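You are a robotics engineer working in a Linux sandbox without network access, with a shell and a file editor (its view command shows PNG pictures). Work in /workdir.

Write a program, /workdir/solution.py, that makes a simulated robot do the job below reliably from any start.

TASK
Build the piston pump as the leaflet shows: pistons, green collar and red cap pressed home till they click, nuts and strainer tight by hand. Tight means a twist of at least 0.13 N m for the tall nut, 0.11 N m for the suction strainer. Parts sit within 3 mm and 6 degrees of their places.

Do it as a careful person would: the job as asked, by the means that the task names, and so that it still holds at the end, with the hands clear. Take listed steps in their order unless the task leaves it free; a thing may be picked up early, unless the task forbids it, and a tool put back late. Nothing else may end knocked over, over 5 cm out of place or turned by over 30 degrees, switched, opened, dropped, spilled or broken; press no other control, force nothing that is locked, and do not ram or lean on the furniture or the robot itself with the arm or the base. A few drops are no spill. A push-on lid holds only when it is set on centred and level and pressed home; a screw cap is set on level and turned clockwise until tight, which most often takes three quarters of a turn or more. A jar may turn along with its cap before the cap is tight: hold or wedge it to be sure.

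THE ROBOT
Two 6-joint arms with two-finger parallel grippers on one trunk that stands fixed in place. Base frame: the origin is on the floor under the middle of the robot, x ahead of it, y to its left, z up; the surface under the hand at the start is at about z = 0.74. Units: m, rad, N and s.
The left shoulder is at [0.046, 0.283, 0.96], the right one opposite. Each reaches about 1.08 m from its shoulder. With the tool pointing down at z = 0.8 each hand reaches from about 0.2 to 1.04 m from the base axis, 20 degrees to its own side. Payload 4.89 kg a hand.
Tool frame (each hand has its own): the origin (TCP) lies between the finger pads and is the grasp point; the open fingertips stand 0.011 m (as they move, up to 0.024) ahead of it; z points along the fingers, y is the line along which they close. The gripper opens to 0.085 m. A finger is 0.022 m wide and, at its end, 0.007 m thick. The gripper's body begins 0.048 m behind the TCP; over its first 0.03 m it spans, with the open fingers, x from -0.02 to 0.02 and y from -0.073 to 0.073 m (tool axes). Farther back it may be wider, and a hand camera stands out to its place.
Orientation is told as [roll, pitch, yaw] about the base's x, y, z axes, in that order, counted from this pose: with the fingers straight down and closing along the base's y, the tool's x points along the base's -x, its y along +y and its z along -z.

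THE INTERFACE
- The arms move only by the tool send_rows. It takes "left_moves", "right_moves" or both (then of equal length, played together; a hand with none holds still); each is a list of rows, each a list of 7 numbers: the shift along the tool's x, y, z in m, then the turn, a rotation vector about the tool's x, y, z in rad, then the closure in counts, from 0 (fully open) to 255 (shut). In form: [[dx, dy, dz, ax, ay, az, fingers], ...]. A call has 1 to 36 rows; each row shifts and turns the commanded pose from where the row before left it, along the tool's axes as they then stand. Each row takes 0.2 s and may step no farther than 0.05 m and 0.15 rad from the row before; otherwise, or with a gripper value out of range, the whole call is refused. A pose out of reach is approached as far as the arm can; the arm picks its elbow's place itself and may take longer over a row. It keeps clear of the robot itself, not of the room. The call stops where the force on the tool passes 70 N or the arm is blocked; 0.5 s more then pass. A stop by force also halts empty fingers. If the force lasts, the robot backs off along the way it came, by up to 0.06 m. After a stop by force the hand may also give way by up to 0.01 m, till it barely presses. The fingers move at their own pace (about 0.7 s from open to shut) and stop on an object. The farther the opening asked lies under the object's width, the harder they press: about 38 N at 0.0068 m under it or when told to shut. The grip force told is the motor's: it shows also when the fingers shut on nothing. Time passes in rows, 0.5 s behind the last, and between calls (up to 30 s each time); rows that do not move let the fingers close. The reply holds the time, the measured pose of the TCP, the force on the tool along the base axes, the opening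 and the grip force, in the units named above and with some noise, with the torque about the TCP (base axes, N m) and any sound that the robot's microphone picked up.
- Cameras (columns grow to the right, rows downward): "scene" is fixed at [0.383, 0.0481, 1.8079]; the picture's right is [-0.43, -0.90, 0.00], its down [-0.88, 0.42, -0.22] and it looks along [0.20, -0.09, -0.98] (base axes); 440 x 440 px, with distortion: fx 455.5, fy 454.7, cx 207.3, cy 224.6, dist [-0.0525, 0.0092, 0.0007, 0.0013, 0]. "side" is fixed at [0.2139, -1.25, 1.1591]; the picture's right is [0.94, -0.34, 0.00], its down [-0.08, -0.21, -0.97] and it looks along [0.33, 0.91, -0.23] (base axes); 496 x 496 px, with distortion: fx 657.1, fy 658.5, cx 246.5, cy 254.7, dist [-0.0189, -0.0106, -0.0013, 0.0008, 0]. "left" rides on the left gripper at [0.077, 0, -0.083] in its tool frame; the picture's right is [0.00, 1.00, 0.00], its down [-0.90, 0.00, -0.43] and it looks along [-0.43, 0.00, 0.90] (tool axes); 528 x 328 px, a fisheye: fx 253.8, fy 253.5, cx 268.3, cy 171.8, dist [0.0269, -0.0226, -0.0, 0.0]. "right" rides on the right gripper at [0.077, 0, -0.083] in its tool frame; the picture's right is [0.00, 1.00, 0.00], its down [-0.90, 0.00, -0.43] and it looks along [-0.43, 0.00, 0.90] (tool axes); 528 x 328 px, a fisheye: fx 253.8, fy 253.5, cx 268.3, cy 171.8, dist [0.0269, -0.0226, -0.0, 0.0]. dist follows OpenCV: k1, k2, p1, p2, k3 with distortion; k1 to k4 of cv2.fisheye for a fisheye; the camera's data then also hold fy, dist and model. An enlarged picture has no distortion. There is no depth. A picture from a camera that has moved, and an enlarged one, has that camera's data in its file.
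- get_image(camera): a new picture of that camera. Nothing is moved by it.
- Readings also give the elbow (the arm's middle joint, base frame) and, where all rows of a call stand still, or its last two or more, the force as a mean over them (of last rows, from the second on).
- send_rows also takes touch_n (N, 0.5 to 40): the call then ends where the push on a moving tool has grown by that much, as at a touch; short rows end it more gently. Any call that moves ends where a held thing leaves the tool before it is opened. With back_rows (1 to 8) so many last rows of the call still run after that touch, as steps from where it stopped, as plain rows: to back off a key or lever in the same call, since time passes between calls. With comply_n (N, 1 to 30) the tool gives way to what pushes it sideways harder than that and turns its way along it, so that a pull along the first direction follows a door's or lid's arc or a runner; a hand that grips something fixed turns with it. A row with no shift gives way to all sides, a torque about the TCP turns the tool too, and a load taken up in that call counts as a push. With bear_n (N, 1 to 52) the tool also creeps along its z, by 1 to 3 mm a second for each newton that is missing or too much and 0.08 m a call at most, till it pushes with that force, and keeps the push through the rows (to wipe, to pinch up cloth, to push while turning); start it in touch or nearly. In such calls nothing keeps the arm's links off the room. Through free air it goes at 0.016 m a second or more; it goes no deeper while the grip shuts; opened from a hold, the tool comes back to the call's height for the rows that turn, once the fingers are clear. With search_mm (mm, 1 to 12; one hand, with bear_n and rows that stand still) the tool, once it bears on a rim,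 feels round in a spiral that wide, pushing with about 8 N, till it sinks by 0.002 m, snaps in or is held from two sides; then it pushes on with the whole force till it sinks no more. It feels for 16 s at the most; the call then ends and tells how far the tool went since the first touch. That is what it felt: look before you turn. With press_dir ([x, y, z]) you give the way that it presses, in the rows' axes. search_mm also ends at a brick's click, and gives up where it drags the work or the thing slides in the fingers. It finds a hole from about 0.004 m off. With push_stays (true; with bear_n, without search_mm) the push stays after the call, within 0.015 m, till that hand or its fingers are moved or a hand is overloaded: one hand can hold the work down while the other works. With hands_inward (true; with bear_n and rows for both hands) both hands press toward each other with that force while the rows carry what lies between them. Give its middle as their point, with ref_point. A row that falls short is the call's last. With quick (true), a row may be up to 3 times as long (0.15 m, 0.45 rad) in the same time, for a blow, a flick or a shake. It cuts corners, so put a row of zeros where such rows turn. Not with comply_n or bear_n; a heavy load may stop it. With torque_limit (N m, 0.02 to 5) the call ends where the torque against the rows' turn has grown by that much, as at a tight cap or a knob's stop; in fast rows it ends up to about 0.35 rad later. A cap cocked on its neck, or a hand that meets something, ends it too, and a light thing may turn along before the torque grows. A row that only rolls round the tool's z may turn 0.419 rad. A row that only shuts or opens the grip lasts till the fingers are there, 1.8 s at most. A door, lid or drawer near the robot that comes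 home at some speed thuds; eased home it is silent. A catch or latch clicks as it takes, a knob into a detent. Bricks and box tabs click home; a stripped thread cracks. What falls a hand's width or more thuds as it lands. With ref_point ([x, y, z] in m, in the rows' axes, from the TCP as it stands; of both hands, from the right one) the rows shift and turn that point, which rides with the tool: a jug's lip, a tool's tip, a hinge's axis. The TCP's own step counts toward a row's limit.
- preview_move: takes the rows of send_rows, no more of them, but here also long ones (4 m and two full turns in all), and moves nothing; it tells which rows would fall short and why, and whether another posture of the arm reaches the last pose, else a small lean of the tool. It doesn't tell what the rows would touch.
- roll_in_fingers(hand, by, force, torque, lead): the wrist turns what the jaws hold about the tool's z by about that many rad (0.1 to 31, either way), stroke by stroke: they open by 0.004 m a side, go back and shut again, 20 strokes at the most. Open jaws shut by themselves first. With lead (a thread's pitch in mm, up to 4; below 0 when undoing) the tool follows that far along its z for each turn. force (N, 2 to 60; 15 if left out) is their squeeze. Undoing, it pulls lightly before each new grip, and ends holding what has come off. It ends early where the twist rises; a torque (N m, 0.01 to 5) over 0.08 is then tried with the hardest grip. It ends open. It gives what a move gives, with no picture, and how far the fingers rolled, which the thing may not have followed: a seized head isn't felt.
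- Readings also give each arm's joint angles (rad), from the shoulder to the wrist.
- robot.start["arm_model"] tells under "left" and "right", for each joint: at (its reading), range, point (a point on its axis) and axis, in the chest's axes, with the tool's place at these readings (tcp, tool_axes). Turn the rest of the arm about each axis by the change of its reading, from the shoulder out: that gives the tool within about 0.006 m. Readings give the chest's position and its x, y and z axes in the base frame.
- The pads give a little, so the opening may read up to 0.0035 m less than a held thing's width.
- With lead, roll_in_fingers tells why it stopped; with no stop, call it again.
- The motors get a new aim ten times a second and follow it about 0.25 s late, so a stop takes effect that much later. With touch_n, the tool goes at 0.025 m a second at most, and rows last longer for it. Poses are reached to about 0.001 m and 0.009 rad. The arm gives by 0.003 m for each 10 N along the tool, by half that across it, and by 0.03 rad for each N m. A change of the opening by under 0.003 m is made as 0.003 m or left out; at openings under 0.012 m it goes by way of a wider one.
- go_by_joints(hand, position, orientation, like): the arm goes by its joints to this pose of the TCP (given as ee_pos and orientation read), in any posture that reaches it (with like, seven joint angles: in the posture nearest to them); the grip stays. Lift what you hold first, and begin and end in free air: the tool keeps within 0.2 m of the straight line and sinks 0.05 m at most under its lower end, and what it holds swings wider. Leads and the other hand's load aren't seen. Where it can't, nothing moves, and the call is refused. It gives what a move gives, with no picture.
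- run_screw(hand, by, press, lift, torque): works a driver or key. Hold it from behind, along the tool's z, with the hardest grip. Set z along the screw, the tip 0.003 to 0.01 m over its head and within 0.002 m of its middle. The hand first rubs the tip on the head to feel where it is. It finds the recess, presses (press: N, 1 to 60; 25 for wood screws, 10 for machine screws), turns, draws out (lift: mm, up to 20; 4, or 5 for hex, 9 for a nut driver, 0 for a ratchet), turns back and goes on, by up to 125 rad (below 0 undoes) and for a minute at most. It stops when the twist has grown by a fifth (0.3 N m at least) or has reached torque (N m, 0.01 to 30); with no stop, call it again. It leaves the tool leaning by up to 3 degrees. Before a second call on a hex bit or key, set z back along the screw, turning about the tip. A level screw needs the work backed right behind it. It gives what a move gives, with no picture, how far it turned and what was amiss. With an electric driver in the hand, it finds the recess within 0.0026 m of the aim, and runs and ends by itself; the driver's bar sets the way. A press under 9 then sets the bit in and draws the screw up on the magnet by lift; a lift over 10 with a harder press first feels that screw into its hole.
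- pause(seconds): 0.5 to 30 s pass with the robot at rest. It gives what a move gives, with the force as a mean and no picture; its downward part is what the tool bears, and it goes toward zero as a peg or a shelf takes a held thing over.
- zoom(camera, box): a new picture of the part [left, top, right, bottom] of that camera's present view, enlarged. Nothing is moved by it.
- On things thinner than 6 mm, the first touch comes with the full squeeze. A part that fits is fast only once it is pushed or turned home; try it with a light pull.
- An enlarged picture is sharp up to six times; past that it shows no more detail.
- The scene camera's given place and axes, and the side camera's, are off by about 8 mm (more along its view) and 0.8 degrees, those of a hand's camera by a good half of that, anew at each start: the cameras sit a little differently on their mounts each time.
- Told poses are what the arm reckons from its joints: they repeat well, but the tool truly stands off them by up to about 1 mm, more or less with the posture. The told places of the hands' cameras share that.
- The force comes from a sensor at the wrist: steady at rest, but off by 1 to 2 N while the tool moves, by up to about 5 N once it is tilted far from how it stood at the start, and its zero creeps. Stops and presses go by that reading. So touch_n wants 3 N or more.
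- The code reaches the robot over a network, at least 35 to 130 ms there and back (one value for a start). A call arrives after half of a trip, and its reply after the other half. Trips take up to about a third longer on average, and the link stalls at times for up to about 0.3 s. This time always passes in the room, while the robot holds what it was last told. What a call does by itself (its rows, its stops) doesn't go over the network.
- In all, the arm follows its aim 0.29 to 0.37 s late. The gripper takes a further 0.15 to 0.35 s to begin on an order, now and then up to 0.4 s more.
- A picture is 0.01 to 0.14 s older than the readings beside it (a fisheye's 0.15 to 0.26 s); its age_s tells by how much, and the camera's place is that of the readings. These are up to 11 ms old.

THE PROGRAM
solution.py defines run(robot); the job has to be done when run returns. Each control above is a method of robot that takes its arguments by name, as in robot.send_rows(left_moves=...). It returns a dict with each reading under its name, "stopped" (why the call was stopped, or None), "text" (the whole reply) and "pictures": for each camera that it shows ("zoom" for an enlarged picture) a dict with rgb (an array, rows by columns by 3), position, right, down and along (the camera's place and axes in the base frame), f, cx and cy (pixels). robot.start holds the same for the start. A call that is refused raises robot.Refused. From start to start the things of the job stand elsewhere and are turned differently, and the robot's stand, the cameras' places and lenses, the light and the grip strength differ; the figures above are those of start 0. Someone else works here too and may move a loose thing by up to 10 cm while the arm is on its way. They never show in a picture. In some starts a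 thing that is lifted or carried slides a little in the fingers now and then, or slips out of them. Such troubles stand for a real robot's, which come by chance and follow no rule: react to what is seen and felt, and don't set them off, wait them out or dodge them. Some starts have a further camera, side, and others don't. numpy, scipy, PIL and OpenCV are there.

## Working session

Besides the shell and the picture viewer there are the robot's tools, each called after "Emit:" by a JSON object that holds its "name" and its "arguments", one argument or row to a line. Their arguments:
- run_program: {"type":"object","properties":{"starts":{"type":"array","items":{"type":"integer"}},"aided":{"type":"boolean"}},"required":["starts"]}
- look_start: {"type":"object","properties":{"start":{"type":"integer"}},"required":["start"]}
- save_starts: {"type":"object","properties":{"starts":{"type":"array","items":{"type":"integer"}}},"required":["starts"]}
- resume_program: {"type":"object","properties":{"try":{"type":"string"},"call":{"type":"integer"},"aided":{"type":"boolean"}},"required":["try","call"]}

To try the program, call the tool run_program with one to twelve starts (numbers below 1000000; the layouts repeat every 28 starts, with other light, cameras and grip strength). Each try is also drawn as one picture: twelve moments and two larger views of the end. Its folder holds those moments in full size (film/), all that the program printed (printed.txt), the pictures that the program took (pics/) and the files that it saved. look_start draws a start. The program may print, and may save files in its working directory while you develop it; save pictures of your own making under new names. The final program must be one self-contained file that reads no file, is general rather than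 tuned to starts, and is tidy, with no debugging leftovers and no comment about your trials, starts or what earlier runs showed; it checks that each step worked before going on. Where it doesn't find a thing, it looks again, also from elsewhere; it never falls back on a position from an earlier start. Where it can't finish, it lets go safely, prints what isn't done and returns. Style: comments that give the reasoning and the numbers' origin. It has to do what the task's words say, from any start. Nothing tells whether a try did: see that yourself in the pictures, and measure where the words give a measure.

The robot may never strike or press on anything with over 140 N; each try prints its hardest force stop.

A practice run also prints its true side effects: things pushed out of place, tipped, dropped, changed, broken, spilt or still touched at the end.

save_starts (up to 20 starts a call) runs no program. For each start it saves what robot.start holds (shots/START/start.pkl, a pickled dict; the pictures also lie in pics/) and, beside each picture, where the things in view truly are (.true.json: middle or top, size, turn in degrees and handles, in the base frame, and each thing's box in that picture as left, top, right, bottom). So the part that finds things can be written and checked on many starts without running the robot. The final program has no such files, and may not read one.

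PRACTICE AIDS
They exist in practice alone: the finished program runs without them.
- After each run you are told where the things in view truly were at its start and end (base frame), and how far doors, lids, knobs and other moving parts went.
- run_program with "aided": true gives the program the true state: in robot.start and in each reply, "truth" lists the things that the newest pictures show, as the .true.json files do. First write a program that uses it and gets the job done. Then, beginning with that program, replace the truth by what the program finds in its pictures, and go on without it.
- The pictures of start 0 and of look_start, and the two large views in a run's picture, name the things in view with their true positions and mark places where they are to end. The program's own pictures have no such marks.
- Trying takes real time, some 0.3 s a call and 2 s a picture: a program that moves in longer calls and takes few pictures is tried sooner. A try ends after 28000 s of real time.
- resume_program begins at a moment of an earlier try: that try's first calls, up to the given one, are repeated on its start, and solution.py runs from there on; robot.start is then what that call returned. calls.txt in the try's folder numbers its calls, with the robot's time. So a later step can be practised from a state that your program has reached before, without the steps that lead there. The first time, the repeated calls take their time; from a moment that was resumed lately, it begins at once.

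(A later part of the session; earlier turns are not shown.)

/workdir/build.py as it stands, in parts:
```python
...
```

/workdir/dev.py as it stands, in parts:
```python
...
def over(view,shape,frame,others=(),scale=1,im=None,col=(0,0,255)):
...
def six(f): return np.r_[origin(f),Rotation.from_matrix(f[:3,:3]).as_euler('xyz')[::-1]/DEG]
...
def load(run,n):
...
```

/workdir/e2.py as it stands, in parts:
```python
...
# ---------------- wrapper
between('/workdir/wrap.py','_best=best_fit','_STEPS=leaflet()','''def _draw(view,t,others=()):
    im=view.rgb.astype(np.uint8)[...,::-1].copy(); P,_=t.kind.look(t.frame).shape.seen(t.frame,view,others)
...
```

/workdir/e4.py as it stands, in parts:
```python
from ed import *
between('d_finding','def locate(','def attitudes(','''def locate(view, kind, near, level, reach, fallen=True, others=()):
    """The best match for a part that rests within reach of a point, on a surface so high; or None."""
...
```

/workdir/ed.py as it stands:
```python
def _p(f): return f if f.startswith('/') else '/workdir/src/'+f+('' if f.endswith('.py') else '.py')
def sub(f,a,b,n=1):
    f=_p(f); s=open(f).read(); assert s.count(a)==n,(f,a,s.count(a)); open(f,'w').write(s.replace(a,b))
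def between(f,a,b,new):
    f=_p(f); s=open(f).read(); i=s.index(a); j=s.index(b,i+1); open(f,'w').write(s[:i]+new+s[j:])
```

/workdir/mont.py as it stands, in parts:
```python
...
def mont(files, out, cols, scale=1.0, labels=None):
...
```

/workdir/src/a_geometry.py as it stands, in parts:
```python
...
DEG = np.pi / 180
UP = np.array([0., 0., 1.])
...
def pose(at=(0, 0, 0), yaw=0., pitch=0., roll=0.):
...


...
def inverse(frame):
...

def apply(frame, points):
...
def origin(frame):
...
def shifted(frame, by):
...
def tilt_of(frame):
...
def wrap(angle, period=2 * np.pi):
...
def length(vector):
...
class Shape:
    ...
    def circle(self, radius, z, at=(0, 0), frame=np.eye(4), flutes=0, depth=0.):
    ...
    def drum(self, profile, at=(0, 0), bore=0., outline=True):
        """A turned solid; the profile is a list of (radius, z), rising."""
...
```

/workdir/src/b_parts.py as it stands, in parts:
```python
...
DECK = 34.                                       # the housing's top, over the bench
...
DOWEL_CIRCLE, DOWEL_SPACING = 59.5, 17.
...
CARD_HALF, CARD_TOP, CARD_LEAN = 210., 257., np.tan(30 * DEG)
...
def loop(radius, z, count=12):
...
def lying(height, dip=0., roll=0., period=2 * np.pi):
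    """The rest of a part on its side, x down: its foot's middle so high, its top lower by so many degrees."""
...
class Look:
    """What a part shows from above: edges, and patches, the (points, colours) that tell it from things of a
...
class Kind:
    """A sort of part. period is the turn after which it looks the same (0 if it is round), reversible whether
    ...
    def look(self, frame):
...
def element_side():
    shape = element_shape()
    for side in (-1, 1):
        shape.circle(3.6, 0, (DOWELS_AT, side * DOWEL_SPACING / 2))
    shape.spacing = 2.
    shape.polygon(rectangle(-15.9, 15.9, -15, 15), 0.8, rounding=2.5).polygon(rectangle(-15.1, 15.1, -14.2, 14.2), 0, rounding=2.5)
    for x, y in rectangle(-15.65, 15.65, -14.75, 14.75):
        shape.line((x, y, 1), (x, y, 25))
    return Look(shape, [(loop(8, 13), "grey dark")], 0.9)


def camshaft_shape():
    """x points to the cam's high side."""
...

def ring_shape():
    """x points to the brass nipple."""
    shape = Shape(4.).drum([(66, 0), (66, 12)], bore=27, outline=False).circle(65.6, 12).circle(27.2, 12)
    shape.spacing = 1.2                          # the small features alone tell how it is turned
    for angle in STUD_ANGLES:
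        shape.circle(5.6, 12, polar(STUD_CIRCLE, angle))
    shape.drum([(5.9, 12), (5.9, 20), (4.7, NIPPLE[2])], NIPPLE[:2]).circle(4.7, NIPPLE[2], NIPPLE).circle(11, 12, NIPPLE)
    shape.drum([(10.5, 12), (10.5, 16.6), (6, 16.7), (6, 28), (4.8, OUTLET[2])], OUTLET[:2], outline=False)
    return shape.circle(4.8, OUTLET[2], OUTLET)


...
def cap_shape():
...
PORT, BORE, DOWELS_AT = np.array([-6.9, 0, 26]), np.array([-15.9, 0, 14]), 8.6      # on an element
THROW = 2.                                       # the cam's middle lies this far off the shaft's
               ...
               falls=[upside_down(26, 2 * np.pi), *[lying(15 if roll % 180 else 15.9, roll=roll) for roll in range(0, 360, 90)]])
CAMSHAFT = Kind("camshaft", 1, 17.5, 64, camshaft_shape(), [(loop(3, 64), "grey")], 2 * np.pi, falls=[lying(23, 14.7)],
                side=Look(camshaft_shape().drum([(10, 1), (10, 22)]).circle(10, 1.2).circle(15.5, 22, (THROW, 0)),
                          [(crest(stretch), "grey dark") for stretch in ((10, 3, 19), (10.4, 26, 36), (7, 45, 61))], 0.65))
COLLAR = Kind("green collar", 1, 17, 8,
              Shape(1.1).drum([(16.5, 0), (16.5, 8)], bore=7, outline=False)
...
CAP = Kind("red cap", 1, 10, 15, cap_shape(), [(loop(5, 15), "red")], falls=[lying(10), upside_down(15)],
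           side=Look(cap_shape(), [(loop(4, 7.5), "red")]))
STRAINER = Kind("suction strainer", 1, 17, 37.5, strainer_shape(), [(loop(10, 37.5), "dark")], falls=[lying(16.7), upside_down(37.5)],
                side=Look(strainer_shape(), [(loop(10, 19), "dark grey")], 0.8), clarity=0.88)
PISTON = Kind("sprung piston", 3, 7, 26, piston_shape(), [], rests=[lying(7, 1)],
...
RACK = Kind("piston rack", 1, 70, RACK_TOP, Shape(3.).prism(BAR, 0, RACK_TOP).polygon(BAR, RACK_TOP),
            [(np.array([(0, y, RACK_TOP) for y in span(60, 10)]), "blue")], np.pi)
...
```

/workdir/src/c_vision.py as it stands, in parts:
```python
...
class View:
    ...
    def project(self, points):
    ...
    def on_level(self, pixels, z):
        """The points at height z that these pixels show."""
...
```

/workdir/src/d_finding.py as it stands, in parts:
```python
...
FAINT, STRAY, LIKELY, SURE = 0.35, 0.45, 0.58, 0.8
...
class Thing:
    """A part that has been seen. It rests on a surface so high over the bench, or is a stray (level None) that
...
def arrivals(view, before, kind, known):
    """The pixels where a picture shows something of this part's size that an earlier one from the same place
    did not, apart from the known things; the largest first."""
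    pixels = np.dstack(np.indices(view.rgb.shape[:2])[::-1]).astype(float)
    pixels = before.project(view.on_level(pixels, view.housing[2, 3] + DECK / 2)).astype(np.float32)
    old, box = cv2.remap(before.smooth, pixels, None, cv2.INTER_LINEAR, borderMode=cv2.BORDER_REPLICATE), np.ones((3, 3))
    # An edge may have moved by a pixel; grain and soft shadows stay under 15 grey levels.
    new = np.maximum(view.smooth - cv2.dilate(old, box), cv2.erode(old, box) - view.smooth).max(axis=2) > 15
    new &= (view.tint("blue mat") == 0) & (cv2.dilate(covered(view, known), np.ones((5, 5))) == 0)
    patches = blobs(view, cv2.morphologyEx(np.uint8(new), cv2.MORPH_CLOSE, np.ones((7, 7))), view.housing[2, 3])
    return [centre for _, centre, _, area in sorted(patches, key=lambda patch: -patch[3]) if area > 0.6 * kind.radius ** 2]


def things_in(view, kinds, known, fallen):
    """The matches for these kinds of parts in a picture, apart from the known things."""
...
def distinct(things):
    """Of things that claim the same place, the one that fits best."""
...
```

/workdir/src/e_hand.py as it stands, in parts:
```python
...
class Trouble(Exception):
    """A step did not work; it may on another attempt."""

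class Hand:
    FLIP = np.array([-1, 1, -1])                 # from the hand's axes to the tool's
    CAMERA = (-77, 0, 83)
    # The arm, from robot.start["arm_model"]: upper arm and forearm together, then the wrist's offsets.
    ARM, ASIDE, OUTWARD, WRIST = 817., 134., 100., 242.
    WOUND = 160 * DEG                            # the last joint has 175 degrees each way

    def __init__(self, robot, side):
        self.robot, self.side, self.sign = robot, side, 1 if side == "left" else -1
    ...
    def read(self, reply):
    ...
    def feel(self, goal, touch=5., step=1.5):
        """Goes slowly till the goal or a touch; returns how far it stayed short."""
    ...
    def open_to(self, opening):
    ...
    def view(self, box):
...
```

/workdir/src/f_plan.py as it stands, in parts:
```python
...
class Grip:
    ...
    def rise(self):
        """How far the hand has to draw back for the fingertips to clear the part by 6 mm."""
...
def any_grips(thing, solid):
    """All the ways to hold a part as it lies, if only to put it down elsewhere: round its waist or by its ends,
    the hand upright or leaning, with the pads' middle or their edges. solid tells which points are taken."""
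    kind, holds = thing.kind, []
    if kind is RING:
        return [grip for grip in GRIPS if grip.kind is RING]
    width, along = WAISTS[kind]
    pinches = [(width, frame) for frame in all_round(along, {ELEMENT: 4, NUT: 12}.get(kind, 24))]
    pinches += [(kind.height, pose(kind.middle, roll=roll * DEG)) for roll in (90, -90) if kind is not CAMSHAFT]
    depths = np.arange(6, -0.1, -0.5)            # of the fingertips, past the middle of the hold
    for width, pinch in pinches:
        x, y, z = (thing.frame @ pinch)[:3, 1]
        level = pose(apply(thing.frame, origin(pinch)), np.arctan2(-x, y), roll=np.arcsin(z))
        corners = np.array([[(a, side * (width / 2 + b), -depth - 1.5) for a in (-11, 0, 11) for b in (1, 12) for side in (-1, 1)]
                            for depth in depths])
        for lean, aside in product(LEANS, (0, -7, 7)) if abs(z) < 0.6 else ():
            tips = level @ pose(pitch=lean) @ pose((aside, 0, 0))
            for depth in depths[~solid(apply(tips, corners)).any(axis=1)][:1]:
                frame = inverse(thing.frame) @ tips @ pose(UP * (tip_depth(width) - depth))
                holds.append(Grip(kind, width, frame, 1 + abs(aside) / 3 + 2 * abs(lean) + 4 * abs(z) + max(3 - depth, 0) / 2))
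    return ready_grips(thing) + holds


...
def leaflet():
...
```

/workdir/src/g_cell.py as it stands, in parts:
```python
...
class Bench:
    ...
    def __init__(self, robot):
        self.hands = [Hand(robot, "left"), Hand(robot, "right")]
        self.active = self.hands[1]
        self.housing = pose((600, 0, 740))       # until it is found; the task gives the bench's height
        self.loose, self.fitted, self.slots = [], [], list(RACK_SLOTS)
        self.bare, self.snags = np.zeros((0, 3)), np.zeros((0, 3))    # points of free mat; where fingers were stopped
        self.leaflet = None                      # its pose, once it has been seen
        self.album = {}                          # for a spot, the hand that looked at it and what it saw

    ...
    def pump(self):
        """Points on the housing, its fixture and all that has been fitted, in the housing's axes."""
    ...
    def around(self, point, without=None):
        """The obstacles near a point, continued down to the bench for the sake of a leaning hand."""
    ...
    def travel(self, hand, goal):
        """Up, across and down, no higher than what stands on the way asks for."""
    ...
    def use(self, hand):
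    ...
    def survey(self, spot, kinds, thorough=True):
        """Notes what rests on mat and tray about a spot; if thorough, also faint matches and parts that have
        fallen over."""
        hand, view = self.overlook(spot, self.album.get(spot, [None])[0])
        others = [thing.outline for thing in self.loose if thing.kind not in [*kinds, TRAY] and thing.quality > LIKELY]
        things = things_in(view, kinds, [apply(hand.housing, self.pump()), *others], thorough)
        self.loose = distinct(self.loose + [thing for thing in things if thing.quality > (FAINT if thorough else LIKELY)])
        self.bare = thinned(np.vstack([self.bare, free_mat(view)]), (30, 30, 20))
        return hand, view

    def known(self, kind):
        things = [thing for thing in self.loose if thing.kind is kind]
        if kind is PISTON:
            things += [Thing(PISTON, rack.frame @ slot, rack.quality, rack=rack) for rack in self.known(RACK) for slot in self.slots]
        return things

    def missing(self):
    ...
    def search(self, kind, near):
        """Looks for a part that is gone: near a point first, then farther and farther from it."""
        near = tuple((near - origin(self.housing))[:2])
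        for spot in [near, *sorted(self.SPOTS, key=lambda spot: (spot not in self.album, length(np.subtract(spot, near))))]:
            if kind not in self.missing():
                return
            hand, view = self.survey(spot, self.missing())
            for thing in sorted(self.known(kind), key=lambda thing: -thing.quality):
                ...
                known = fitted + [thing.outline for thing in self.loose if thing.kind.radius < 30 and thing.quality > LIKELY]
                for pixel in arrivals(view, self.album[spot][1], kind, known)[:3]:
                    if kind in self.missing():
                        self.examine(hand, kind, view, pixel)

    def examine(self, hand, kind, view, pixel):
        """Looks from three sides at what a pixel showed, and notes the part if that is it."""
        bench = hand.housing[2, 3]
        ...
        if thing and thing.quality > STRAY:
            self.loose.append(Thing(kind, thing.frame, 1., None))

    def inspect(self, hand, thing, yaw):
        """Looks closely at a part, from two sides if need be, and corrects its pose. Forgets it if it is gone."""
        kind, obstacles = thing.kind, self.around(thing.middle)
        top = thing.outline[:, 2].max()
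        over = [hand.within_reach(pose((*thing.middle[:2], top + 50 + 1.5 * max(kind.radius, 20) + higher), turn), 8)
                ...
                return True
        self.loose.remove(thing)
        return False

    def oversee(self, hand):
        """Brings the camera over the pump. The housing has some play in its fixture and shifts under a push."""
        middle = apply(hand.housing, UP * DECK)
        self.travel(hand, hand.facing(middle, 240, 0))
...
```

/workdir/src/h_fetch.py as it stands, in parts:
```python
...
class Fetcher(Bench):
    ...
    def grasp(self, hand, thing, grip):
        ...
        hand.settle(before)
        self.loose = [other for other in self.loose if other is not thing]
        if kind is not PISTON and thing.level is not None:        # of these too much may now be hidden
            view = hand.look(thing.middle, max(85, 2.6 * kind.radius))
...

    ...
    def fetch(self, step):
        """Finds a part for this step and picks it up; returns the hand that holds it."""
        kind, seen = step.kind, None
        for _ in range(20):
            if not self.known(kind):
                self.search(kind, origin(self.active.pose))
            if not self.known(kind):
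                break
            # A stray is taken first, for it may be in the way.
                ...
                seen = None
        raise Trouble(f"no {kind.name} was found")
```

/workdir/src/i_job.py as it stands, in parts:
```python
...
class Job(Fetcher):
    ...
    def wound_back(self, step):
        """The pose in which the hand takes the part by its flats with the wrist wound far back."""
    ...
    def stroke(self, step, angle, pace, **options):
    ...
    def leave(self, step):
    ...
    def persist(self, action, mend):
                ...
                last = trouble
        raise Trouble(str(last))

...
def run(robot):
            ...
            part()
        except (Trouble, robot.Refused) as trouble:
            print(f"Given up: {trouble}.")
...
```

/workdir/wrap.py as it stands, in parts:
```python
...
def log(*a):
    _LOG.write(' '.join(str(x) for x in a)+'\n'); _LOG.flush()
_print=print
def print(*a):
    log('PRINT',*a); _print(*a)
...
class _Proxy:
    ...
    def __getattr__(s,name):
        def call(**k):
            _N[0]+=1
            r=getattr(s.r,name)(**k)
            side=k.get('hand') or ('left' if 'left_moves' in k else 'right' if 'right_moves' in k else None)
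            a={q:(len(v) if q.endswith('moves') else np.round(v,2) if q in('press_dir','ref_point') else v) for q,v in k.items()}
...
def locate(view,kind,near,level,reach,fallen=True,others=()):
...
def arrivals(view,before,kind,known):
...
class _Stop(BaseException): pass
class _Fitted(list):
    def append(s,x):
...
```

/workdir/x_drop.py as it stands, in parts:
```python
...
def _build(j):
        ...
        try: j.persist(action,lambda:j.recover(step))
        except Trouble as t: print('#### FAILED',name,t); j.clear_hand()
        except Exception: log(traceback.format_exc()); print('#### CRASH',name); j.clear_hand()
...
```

View /workdir/v/a.png

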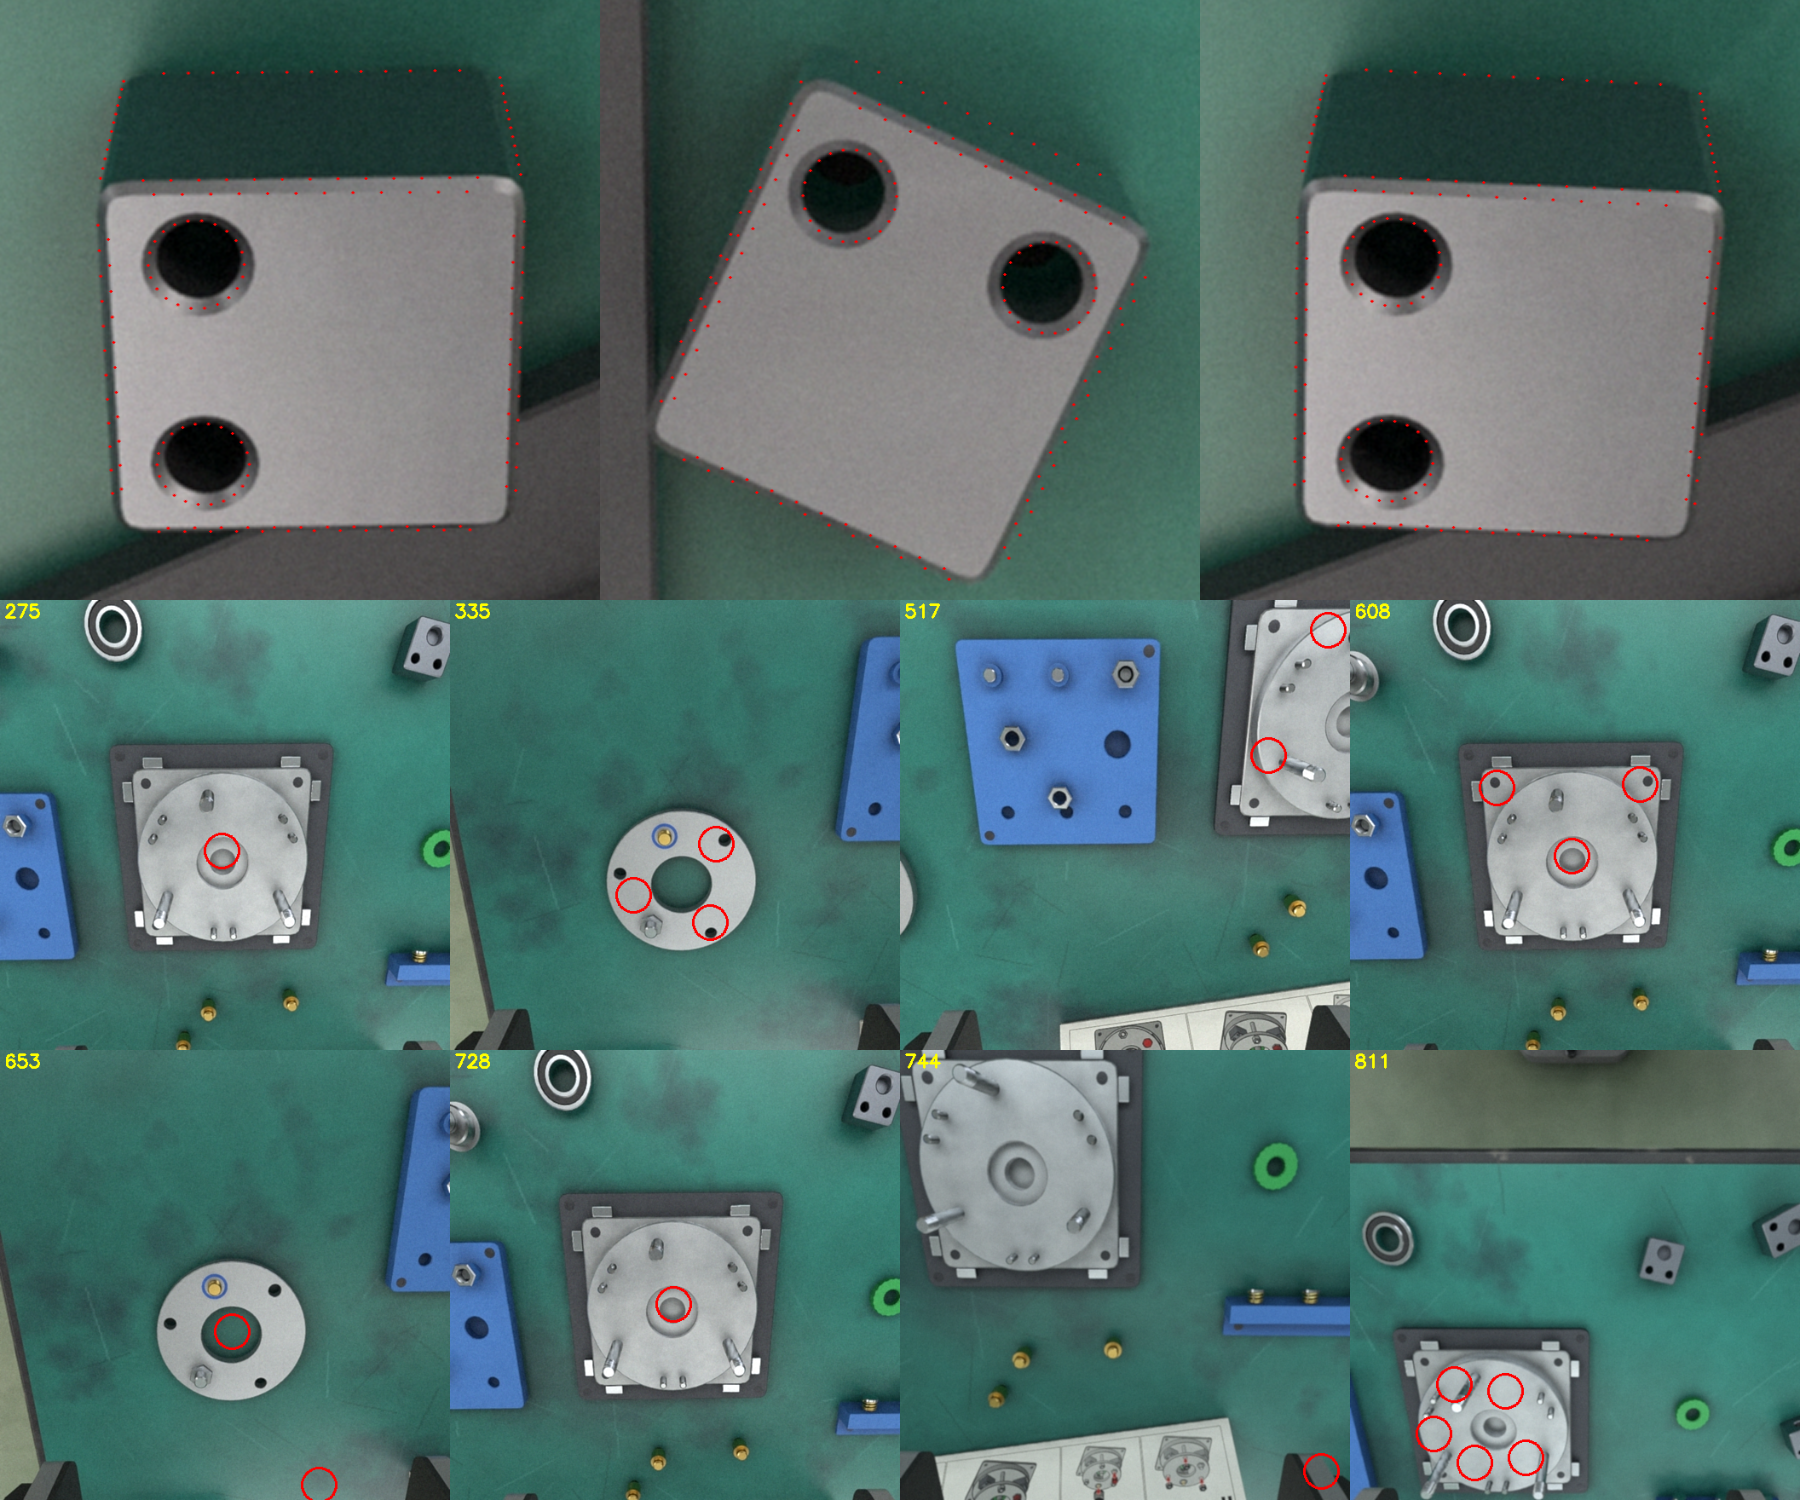

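```bash
cd /workdir && cat > e5.py <<'E'
from ed import *
sub('b_parts','''        shape.circle(3.6, 0, (DOWELS_AT, side * DOWEL_SPACING / 2))
''','''        shape.circle(4.25, 0, (DOWELS_AT, side * DOWEL_SPACING / 2)).circle(3.25, 1, (DOWELS_AT, side * DOWEL_SPACING / 2))
''')
sub('b_parts','''def ring_shape():''','''def camshaft_side():
    shape = camshaft_shape().drum([(10, 1), (10, 22)]).circle(10, 1.2).circle(15.5, 22, (THROW, 0)).circle(7, 41.5).circle(7, 42.6)
    return Look(shape, [(loop(4, z), "grey dark") for z in (11, 31, 53)], 0.7)


def camshaft_fall(roll):
    """It rests on the shaft's end and on the flange, whose rim lies off the axis as the cam does."""
    rim = 15.5 + THROW * np.cos(roll * DEG)
    dip = np.arctan((rim - 7) / 39)
    return lying(rim * np.cos(dip) + 24 * np.sin(dip), dip / DEG, roll)


def ring_shape():''')
between('b_parts','CAMSHAFT = Kind(','COLLAR = Kind','''CAMSHAFT = Kind("camshaft", 1, 17.5, 64, camshaft_shape(), [(loop(3, 64), "grey")], 2 * np.pi, side=camshaft_side(),
                falls=[camshaft_fall(roll) for roll in range(0, 360, 45)])
''')
sub('b_parts','[(loop(10, 19), "dark grey")], 0.8)','[(loop(10, 19), "dark grey"), (loop(5, 5), "dark")], 0.8)')
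sub('d_finding','''    # An edge may have moved by a pixel; grain and soft shadows stay under 15 grey levels.
    new = np.maximum(view.smooth - cv2.dilate(old, box), cv2.erode(old, box) - view.smooth).max(axis=2) > 15
''','''    old *= np.median((view.smooth + 1) / (old + 1), axis=(0, 1))  # the exposure differs
    # An edge may have moved by a pixel; grain and soft shadows change less than this.
    new = (np.maximum(view.smooth - cv2.dilate(old, box), cv2.erode(old, box) - view.smooth) > 10 + 0.07 * old).any(axis=2)
''')
sub('f_plan','roll=np.arcsin(z))','roll=np.arctan2(z, np.hypot(x, y)))')
sub('e_hand','''class Hand:''','''class Hopeless(Exception):
    """Another attempt would only repeat this one."""


class Hand:''')
sub('g_cell','''        self.album = {} ''','''        self.vain = []                           # each (kind, point) of a close look that did not find it
        self.album = {} ''')
sub('g_cell','''        things = things_in(view, kinds, [apply(hand.housing, self.pump()), *others], thorough)
        self.loose = distinct(self.loose + [thing for thing in things if thing.quality > (FAINT if thorough else LIKELY)])
''','''        things = [thing for thing in things_in(view, kinds, [apply(hand.housing, self.pump()), *others], thorough)
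                  if thing.quality > (FAINT if thorough else LIKELY) and self.worth_a_look(thing.kind, thing.middle)]
        self.loose = distinct(self.loose + things)
''')
sub('g_cell','''    def known(self, kind):''','''    def misses(self, kind, point):
        return sum(other is kind and length((point - where)[:2]) < 12 for other, where in self.vain)

    def worth_a_look(self, kind, point):
        """Not so what is printed on the leaflet, nor a place that has been searched closely twice."""
        x, y, _ = (-1, 0, 0) if self.leaflet is None else apply(inverse(self.leaflet), point)
        return (x < 5 or abs(y) > CARD_HALF) and self.misses(kind, point) < 2

    def known(self, kind):''')
sub('g_cell','''                for pixel in arrivals(view, self.album[spot][1], kind, known)[:3]:
                    if kind in self.missing():
                        self.examine(hand, kind, view, pixel)
''','''                for pixel in arrivals(view, self.album[spot][1], kind, known)[:3]:
                    point = view.on_level(pixel, hand.housing[2, 3] + DECK / 2)
                    if kind in self.missing() and self.worth_a_look(kind, point):
                        self.vain += [(kind, point)] * 2
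                        self.examine(hand, kind, view, pixel)
''')
sub('g_cell','''            self.loose.append(Thing(kind, thing.frame, 1., None))
''','''            self.loose.append(Thing(kind, thing.frame, 1., None))
            self.vain = []
''')
sub('g_cell','''        """Looks closely at a part, from two sides if need be, and corrects its pose. Forgets it if it is gone."""
        kind, obstacles = thing.kind, self.around(thing.middle)
''','''        """Looks closely at a part, from two sides if need be, and corrects its pose. Forgets it if it is gone."""
        kind, obstacles, found = thing.kind, self.around(thing.middle), None
''')
sub('g_cell','''        self.loose.remove(thing)
        return False
''','''        self.loose.remove(thing)
        self.vain.append((kind, thing.middle))
        if found and found.quality > 0.2 and self.misses(kind, thing.middle) > 1 and kind is not RACK:
            self.examine(hand, kind, view, view.project(thing.middle))       # something is there: it may lean
        return False
''')
sub('h_fetch','''        self.loose = [other for other in self.loose if other is not thing]
''','''        self.loose, self.vain = [other for other in self.loose if other is not thing], []
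''')
sub('h_fetch','''        kind, seen = step.kind, None
        for _ in range(20):
            if not self.known(kind):
                self.search(kind, origin(self.active.pose))
            if not self.known(kind):
''','''        kind, seen, searches = step.kind, None, 0
        for _ in range(20):
            while not self.known(kind) and searches < 2:
                self.vain, searches = [], searches + 1
                self.search(kind, origin(self.active.pose))
            if not self.known(kind):
''')
sub('h_fetch','raise Trouble(f"no {kind.name} was found")','raise Hopeless(f"no {kind.name} was found")')
sub('i_job','raise Trouble(str(last))','raise Hopeless(str(last))')
sub('i_job','except (Trouble, robot.Refused) as trouble:','except (Trouble, Hopeless, robot.Refused) as trouble:')
sub('/workdir/wrap.py','''            _N[0]+=1
''','''            _N[0]+=1
            if time.time()-_T0>CAP_S: print('TIME CAP'); raise _Stop()
''')
sub('/workdir/wrap.py',"_print=print\n","_print=print; CAP_S=3300\n")
sub('/workdir/x_drop.py','except Trouble as t','except (Trouble,Hopeless) as t')
E
python3 e5.py; cat > t25.py <<'E'
exec(open("/workdir/dev.py").read())
import re
from multiprocessing import Pool
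def one(c):
    v=load(*c); k=v.kind; m=apply(v.fit,k.middle); t0=time.time(); t=locate(v,k,m,0,10)
    cv2.imwrite(f'/tmp/{c[1]}.png',over(v,k.look(t.frame).shape,t.frame))
    return f'{c} {k.name} q{t.quality:.2f} {six(inverse(v.housing)@t.frame)} tilt {tilt_of(t.frame)/DEG:.0f} {time.time()-t0:.0f}s'
C=[('028_start30',n) for n in (1668,1671,1707,101,596,599,606,624,229,155,158)]
with Pool(2) as p: print('\n'.join(p.map(one,C)))
mont('v/a.png',4,.85,[f'/tmp/{n}.png' for n in (1668,1671,596,599,606,624,155,158)]) if 0 else None
for run in ('028_start37','028_start30'):
  L=open(f'runs/{run}/log.txt').read(); seen=0
  for n,b,pts in re.findall(r'arrivals@(\d+) vs (\d+) \[(array.*)\]',L)[:14]:
    v=load(run,int(n)); print(run,n,pts.count('array'),np.round(arrivals(v,load(run,int(b)),STRAINER,[])).tolist())
E
OMP_NUM_THREADS=1 python3 t25.py; python3 mont.py v/a.png 4 .85 /tmp/{1668,1671,596,599,606,624,155,158}.png
```

```text
('028_start30', 1668) pump element q0.77 [-18.19 111.48  25.99 154.87   0.   180.  ] tilt 180 5s
('028_start30', 1671) pump element q0.77 [ -18.35  111.1    26.01  154.84   -0.   -180.  ] tilt 180 4s
('028_start30', 1707) pump element q0.75 [-18.13 111.35  26.01 154.83   0.   180.  ] tilt 180 5s
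('028_start30', 101) pump element q0.78 [ 11.89 238.03  15.92   0.    90.    37.46] tilt 90 4s
('028_start30', 596) camshaft q0.70 [ 189.13   29.18   18.17 -129.32  -44.08  104.41] tilt 100 9s
('028_start30', 599) camshaft q0.70 [ 189.49   28.94   18.14 -129.67  -44.08  104.41] tilt 100 8s
('028_start30', 606) camshaft q0.63 [ 188.83   29.58   18.15 -128.98  -44.08  104.41] tilt 100 9s
('028_start30', 624) camshaft q0.68 [ 188.92   29.22   18.15 -129.4   -44.08  104.41] tilt 100 9s
('028_start30', 229) camshaft q0.85 [135.02  70.97  -0.    67.75  -0.     0.  ] tilt 0 7s
('028_start30', 155) red cap q0.55 [-125.53 -179.05   10.      0.     90.    -91.94] tilt 90 1s
('028_start30', 158) red cap q0.66 [-125.55 -180.1    10.      0.     90.    -91.45] tilt 90 1s
028_start37 182 1 [[498.0, 74.0]]
028_start37 275 1 [[498.0, 76.0]]
028_start37 335 3 []
028_start37 517 2 []
028_start37 608 3 [[498.0, 74.0]]
028_start37 653 2 []
028_start37 728 1 [[497.0, 75.0]]
028_start37 744 1 []
028_start37 811 5 [[372.0, 229.0]]
028_start37 845 3 [[498.0, 76.0]]
028_start37 884 2 []
028_start37 944 1 []
028_start37 959 1 []
028_start37 975 2 [[372.0, 230.0]]
028_start30 279 1 [[203.0, 291.0], [416.0, 106.0], [431.0, 126.0]]
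028_start30 365 3 [[203.0, 290.0], [416.0, 105.0], [432.0, 126.0]]
028_start30 409 1 [[204.0, 290.0], [416.0, 103.0], [432.0, 124.0]]
028_start30 568 3 [[205.0, 292.0], [416.0, 108.0], [434.0, 128.0]]
028_start30 637 2 [[213.0, 375.0], [414.0, 108.0], [430.0, 126.0]]
028_start30 971 2 [[212.0, 374.0], [415.0, 106.0], [432.0, 124.0]]
028_start30 1006 2 [[212.0, 376.0], [416.0, 108.0], [431.0, 128.0]]
028_start30 1041 2 [[214.0, 374.0], [417.0, 104.0], [432.0, 125.0]]
028_start30 1609 1 [[462.0, 330.0], [380.0, 406.0], [398.0, 418.0], [300.0, 180.0]]
028_start30 1851 3 [[466.0, 225.0], [462.0, 401.0], [378.0, 408.0], [373.0, 322.0], [398.0, 421.0], [300.0, 180.0]]
multiprocessing/pool.py:48: UserWarning: Gimbal lock detected. Setting third angle to zero since it is not possible to uniquely determine all angles.
  return list(map(*args))
multiprocessing/pool.py:48: UserWarning: Gimbal lock detected. Setting third angle to zero since it is not possible to uniquely determine all angles.
  return list(map(*args))
```

View /workdir/v/a.png

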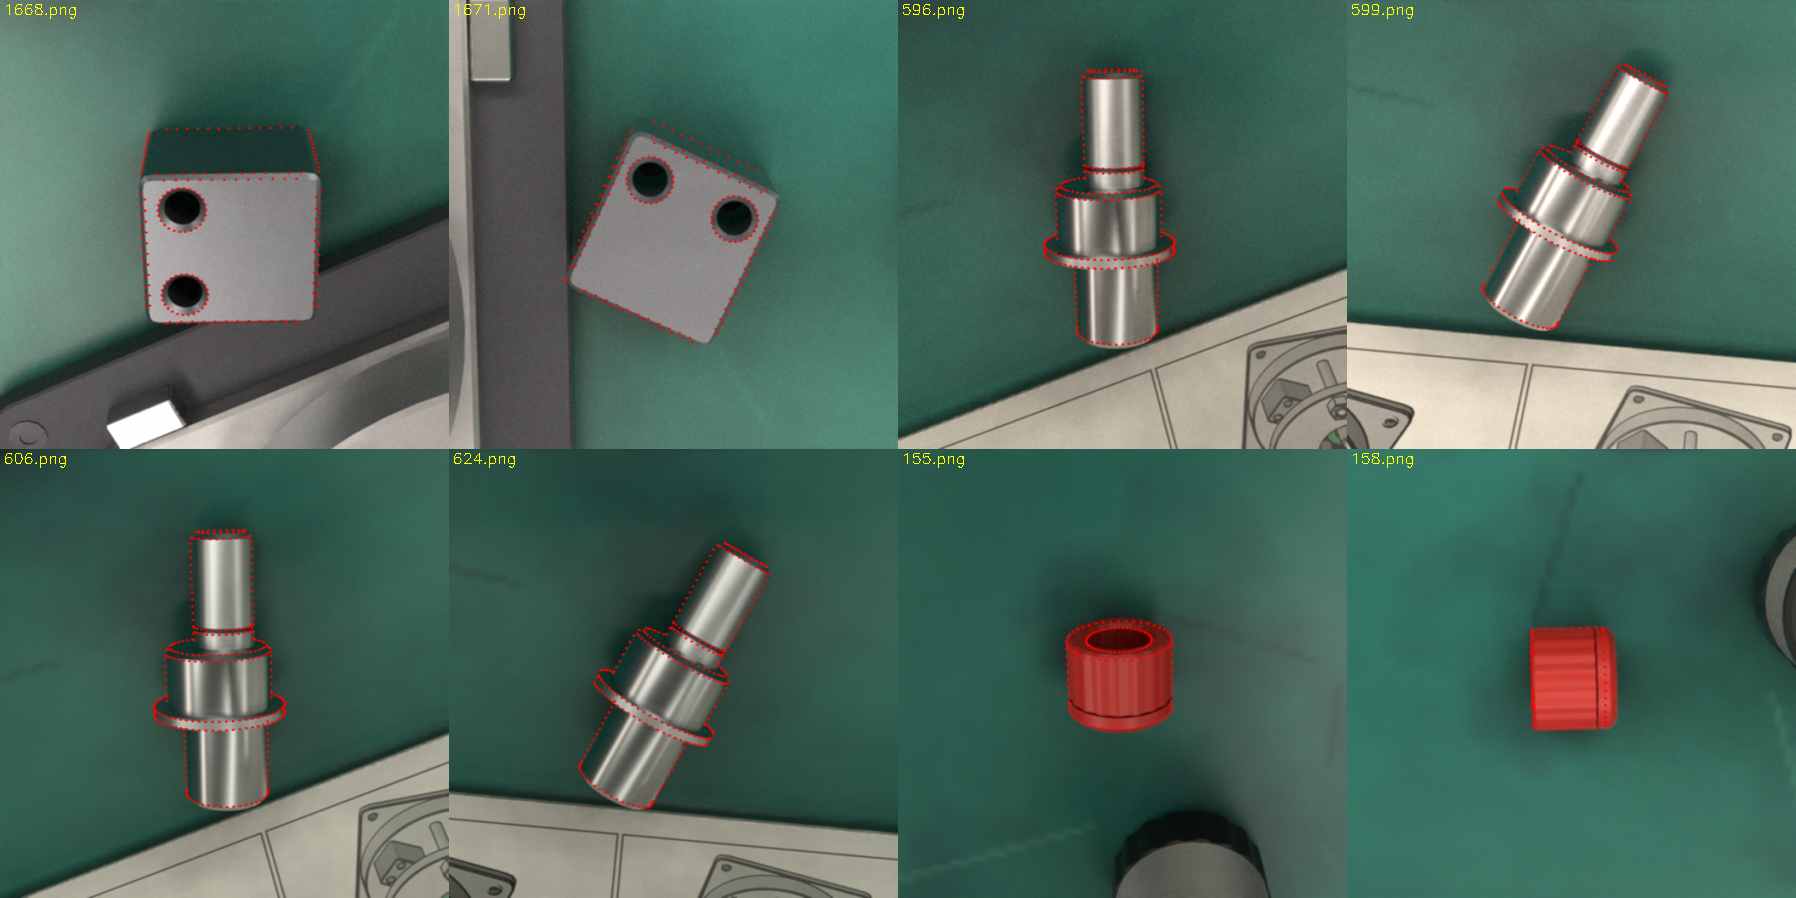

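```bash
cd /workdir && cat > e6.py <<'E'
from ed import *
sub('b_parts','side=Look(cap_shape(), [(loop(4, 7.5), "red")]))','side=Look(cap_shape().circle(10, 12.5).circle(9, 15.7), [(loop(4, 7.5), "red")], 0.8))')
E
python3 e6.py; OMP_NUM_THREADS=1 python3 t23.py 022_start22 028_start37 2>&1 | cut -c1-130 | grep -E "cap|element" | head -20
cat > x_strip.py <<'E'

_b0=Job.build
def _b(j):
    _b0(j); log('==== BUILT'); _print('BUILT')
    for step in (leaflet()[-1],leaflet()[-3]):
        th=j.screwed[step]; hand=th.hand; j.use(hand); hand.open_to(th.grip.width+9)
        j.travel(hand,shifted(j.wound_back(step),UP*th.grip.rise())); hand.feel(j.wound_back(step),step=3)
        slack=hand.torque; hand.open_to(0); hand.sounds=''; T=[]; t0=th.turned
        for _ in range(26):
            j.stroke(step,0.022,1); T.append((round((th.turned-t0)/DEG,1),round(hand.torque-slack,2),round(hand.opening,1),hand.sounds)); hand.sounds=''
        log('STRIP',step.kind.name,[(float(a),float(b),float(c),d) for a,b,c,d in T]); j.leave(step)
Job.build=_b
E
./build.py 20 +x_strip.py
```

```text
   ('022_start22', 680) red cap q0.92 w6.3 tilt 0 d0.0 dtilt 0 rival w3.5 q0.69 tilt 180 0.6s
   ('028_start37', 120) red cap q0.91 w6.0 tilt 0 d0.0 dtilt 0 rival w3.3 q0.69 tilt 180 0.6s
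   ('028_start37', 138) red cap q0.90 w5.9 tilt 0 d0.0 dtilt 0 rival w3.3 q0.69 tilt 180 0.6s
   ('022_start22', 88) pump element q0.83 w7.7 tilt 0 d0.0 dtilt -0 rival w2.3 q0.56 tilt 180 3.8s
   ('022_start22', 112) pump element q0.74 w5.9 tilt 0 d0.0 dtilt 0 rival w1.9 q0.46 tilt 180 3.8s
   ('022_start22', 136) pump element q0.75 w6.6 tilt 0 d0.0 dtilt -0 rival w1.7 q0.44 tilt 180 3.9s
   ('028_start37', 69) pump element q0.86 w7.6 tilt 0 d0.0 dtilt 0 rival w2.2 q0.55 tilt 180 4.0s
   ('028_start37', 87) pump element q0.75 w4.5 tilt 90 d0.0 dtilt -0 rival w0.5 q0.39 tilt 180 4.1s
   ('028_start37', 103) pump element q0.82 w6.8 tilt 0 d0.0 dtilt 0 rival w1.9 q0.49 tilt 180 4.0s
   ('028_start37', 1887) pump element q0.83 w7.5 tilt 0 d0.0 dtilt 0 rival w1.9 q0.52 tilt 180 3.5s
   ('028_start37', 1905) pump element q0.84 w7.7 tilt 0 d0.0 dtilt 0 rival w2.2 q0.56 tilt 180 3.7s
```

Emit:
{"name": "run_program", "arguments": {
  "starts": [56,58]
}}

```text
start 56: the program ran to its end; ended at 1548 s after 842 calls; force stops 0; side effects: none; picture: runs/029_start56/film.png
truly, at the start (base frame, m): main bearing middle [0.609, 0.325, 0.746], turned -16.0 degrees; camshaft middle [0.755, -0.184, 0.772], turned -125.0 degrees; cam bearing middle [0.463, 0.159, 0.747], turned 38.0 degrees; pump element middle [0.506, 0.086, 0.753], turned 172.0 degrees; transfer tube middle [0.571, -0.22, 0.755], turned -106.0 degrees; pump element middle [0.664, 0.154, 0.753], turned -174.0 degrees; transfer tube middle [0.557, -0.333, 0.755], turned 67.0 degrees; pump element middle [0.695, 0.322, 0.753], turned -163.0 degrees; transfer tube middle [0.765, -0.295, 0.755], turned -46.0 degrees; collector ring middle [0.687, -0.418, 0.755], turned -175.0 degrees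; sprung piston middle [0.735, 0.266, 0.758], turned -90.0 degrees; tall nut middle [0.644, -0.224, 0.762], turned -84.0 degrees; sprung piston middle [0.735, 0.22, 0.758], turned -90.0 degrees; tall nut middle [0.688, -0.212, 0.762], turned -84.0 degrees; sprung piston middle [0.735, 0.174, 0.758], turned -90.0 degrees; tall nut middle [0.641, -0.275, 0.762], turned -88.0 degrees
truly, at the end (base frame, m): main bearing middle [0.635, -0.015, 0.773], turned -17.0 degrees; camshaft middle [0.635, -0.017, 0.789], turned -95.0 degrees; cam bearing middle [0.635, -0.017, 0.788], turned -11.0 degrees; pump element middle [0.686, -0.015, 0.787], turned -164.0 degrees; transfer tube middle [0.613, -0.053, 0.808], turned -105.0 degrees; pump element middle [0.61, -0.059, 0.787], turned 61.0 degrees; transfer tube middle [0.614, 0.023, 0.808], turned 66.0 degrees; pump element middle [0.61, 0.029, 0.787], turned -66.0 degrees; transfer tube middle [0.68, -0.015, 0.808], turned -47.0 degrees; collector ring middle [0.636, -0.015, 0.829], turned -90.0 degrees; sprung piston middle [0.671, -0.015, 0.788], turned -91.0 degrees; tall nut middle [0.663, 0.033, 0.833], turned 177.0 degrees; sprung piston middle [0.617, 0.016, 0.788], turned 29.0 degrees; tall nut middle [0.581, -0.026, 0.833], turned 44.0 degrees; sprung piston middle [0.617, -0.046, 0.788], turned 150.0 degrees; tall nut middle [0.663, -0.063, 0.833], turned 76.0 degrees
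BUILT
The pump is built.
fitted 19 calls 842 real 2693

start 58: the program ran to its end; ended at 1604 s after 883 calls; force stops 0; side effects: none; picture: runs/029_start58/film.png
truly, at the start (base frame, m): main bearing middle [0.569, 0.02, 0.746], turned 134.0 degrees; camshaft middle [0.72, -0.091, 0.772], turned 71.0 degrees; cam bearing middle [0.49, 0.149, 0.747], turned -120.0 degrees; pump element middle [0.475, 0.002, 0.753], turned 147.0 degrees; transfer tube middle [0.471, -0.556, 0.755], turned 55.0 degrees; pump element middle [0.617, 0.105, 0.753], turned -178.0 degrees; transfer tube middle [0.432, -0.153, 0.755], turned 174.0 degrees; pump element middle [0.488, 0.067, 0.753], turned 174.0 degrees; transfer tube middle [0.516, -0.406, 0.755], turned -56.0 degrees; collector ring middle [0.727, -0.55, 0.755], turned -159.0 degrees; sprung piston middle [0.685, 0.116, 0.758], turned -90.0 degrees; tall nut middle [0.568, -0.331, 0.767], turned -94.0 degrees; sprung piston middle [0.685, 0.07, 0.758], turned -90.0 degrees; tall nut middle [0.602, -0.425, 0.762], turned -82.0 degrees; sprung piston middle [0.685, 0.024, 0.758], turned -90.0 degrees; tall nut middle [0.594, -0.386, 0.762], turned -110.0 degrees
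truly, at the end (base frame, m): main bearing middle [0.585, -0.165, 0.773], turned 104.0 degrees; camshaft middle [0.585, -0.167, 0.789], turned -90.0 degrees; cam bearing middle [0.585, -0.167, 0.788], turned -164.0 degrees; pump element middle [0.559, -0.209, 0.787], turned 70.0 degrees; transfer tube middle [0.564, -0.127, 0.808], turned 83.0 degrees; pump element middle [0.636, -0.165, 0.787], turned -168.0 degrees; transfer tube middle [0.629, -0.166, 0.808], turned 159.0 degrees; pump element middle [0.56, -0.12, 0.787], turned -61.0 degrees; transfer tube middle [0.563, -0.203, 0.808], turned -56.0 degrees; collector ring middle [0.586, -0.165, 0.829], turned -90.0 degrees; sprung piston middle [0.567, -0.196, 0.788], turned 150.0 degrees; tall nut middle [0.531, -0.176, 0.833], turned -125.0 degrees; sprung piston middle [0.568, -0.133, 0.788], turned 30.0 degrees; tall nut middle [0.612, -0.213, 0.833], turned 135.0 degrees; sprung piston middle [0.621, -0.166, 0.788], turned -90.0 degrees; tall nut middle [0.613, -0.117, 0.833], turned 31.0 degrees
Attempt 1: the tall nut is no longer where it was.
BUILT
The pump is built.
fitted 19 calls 883 real 2739
```

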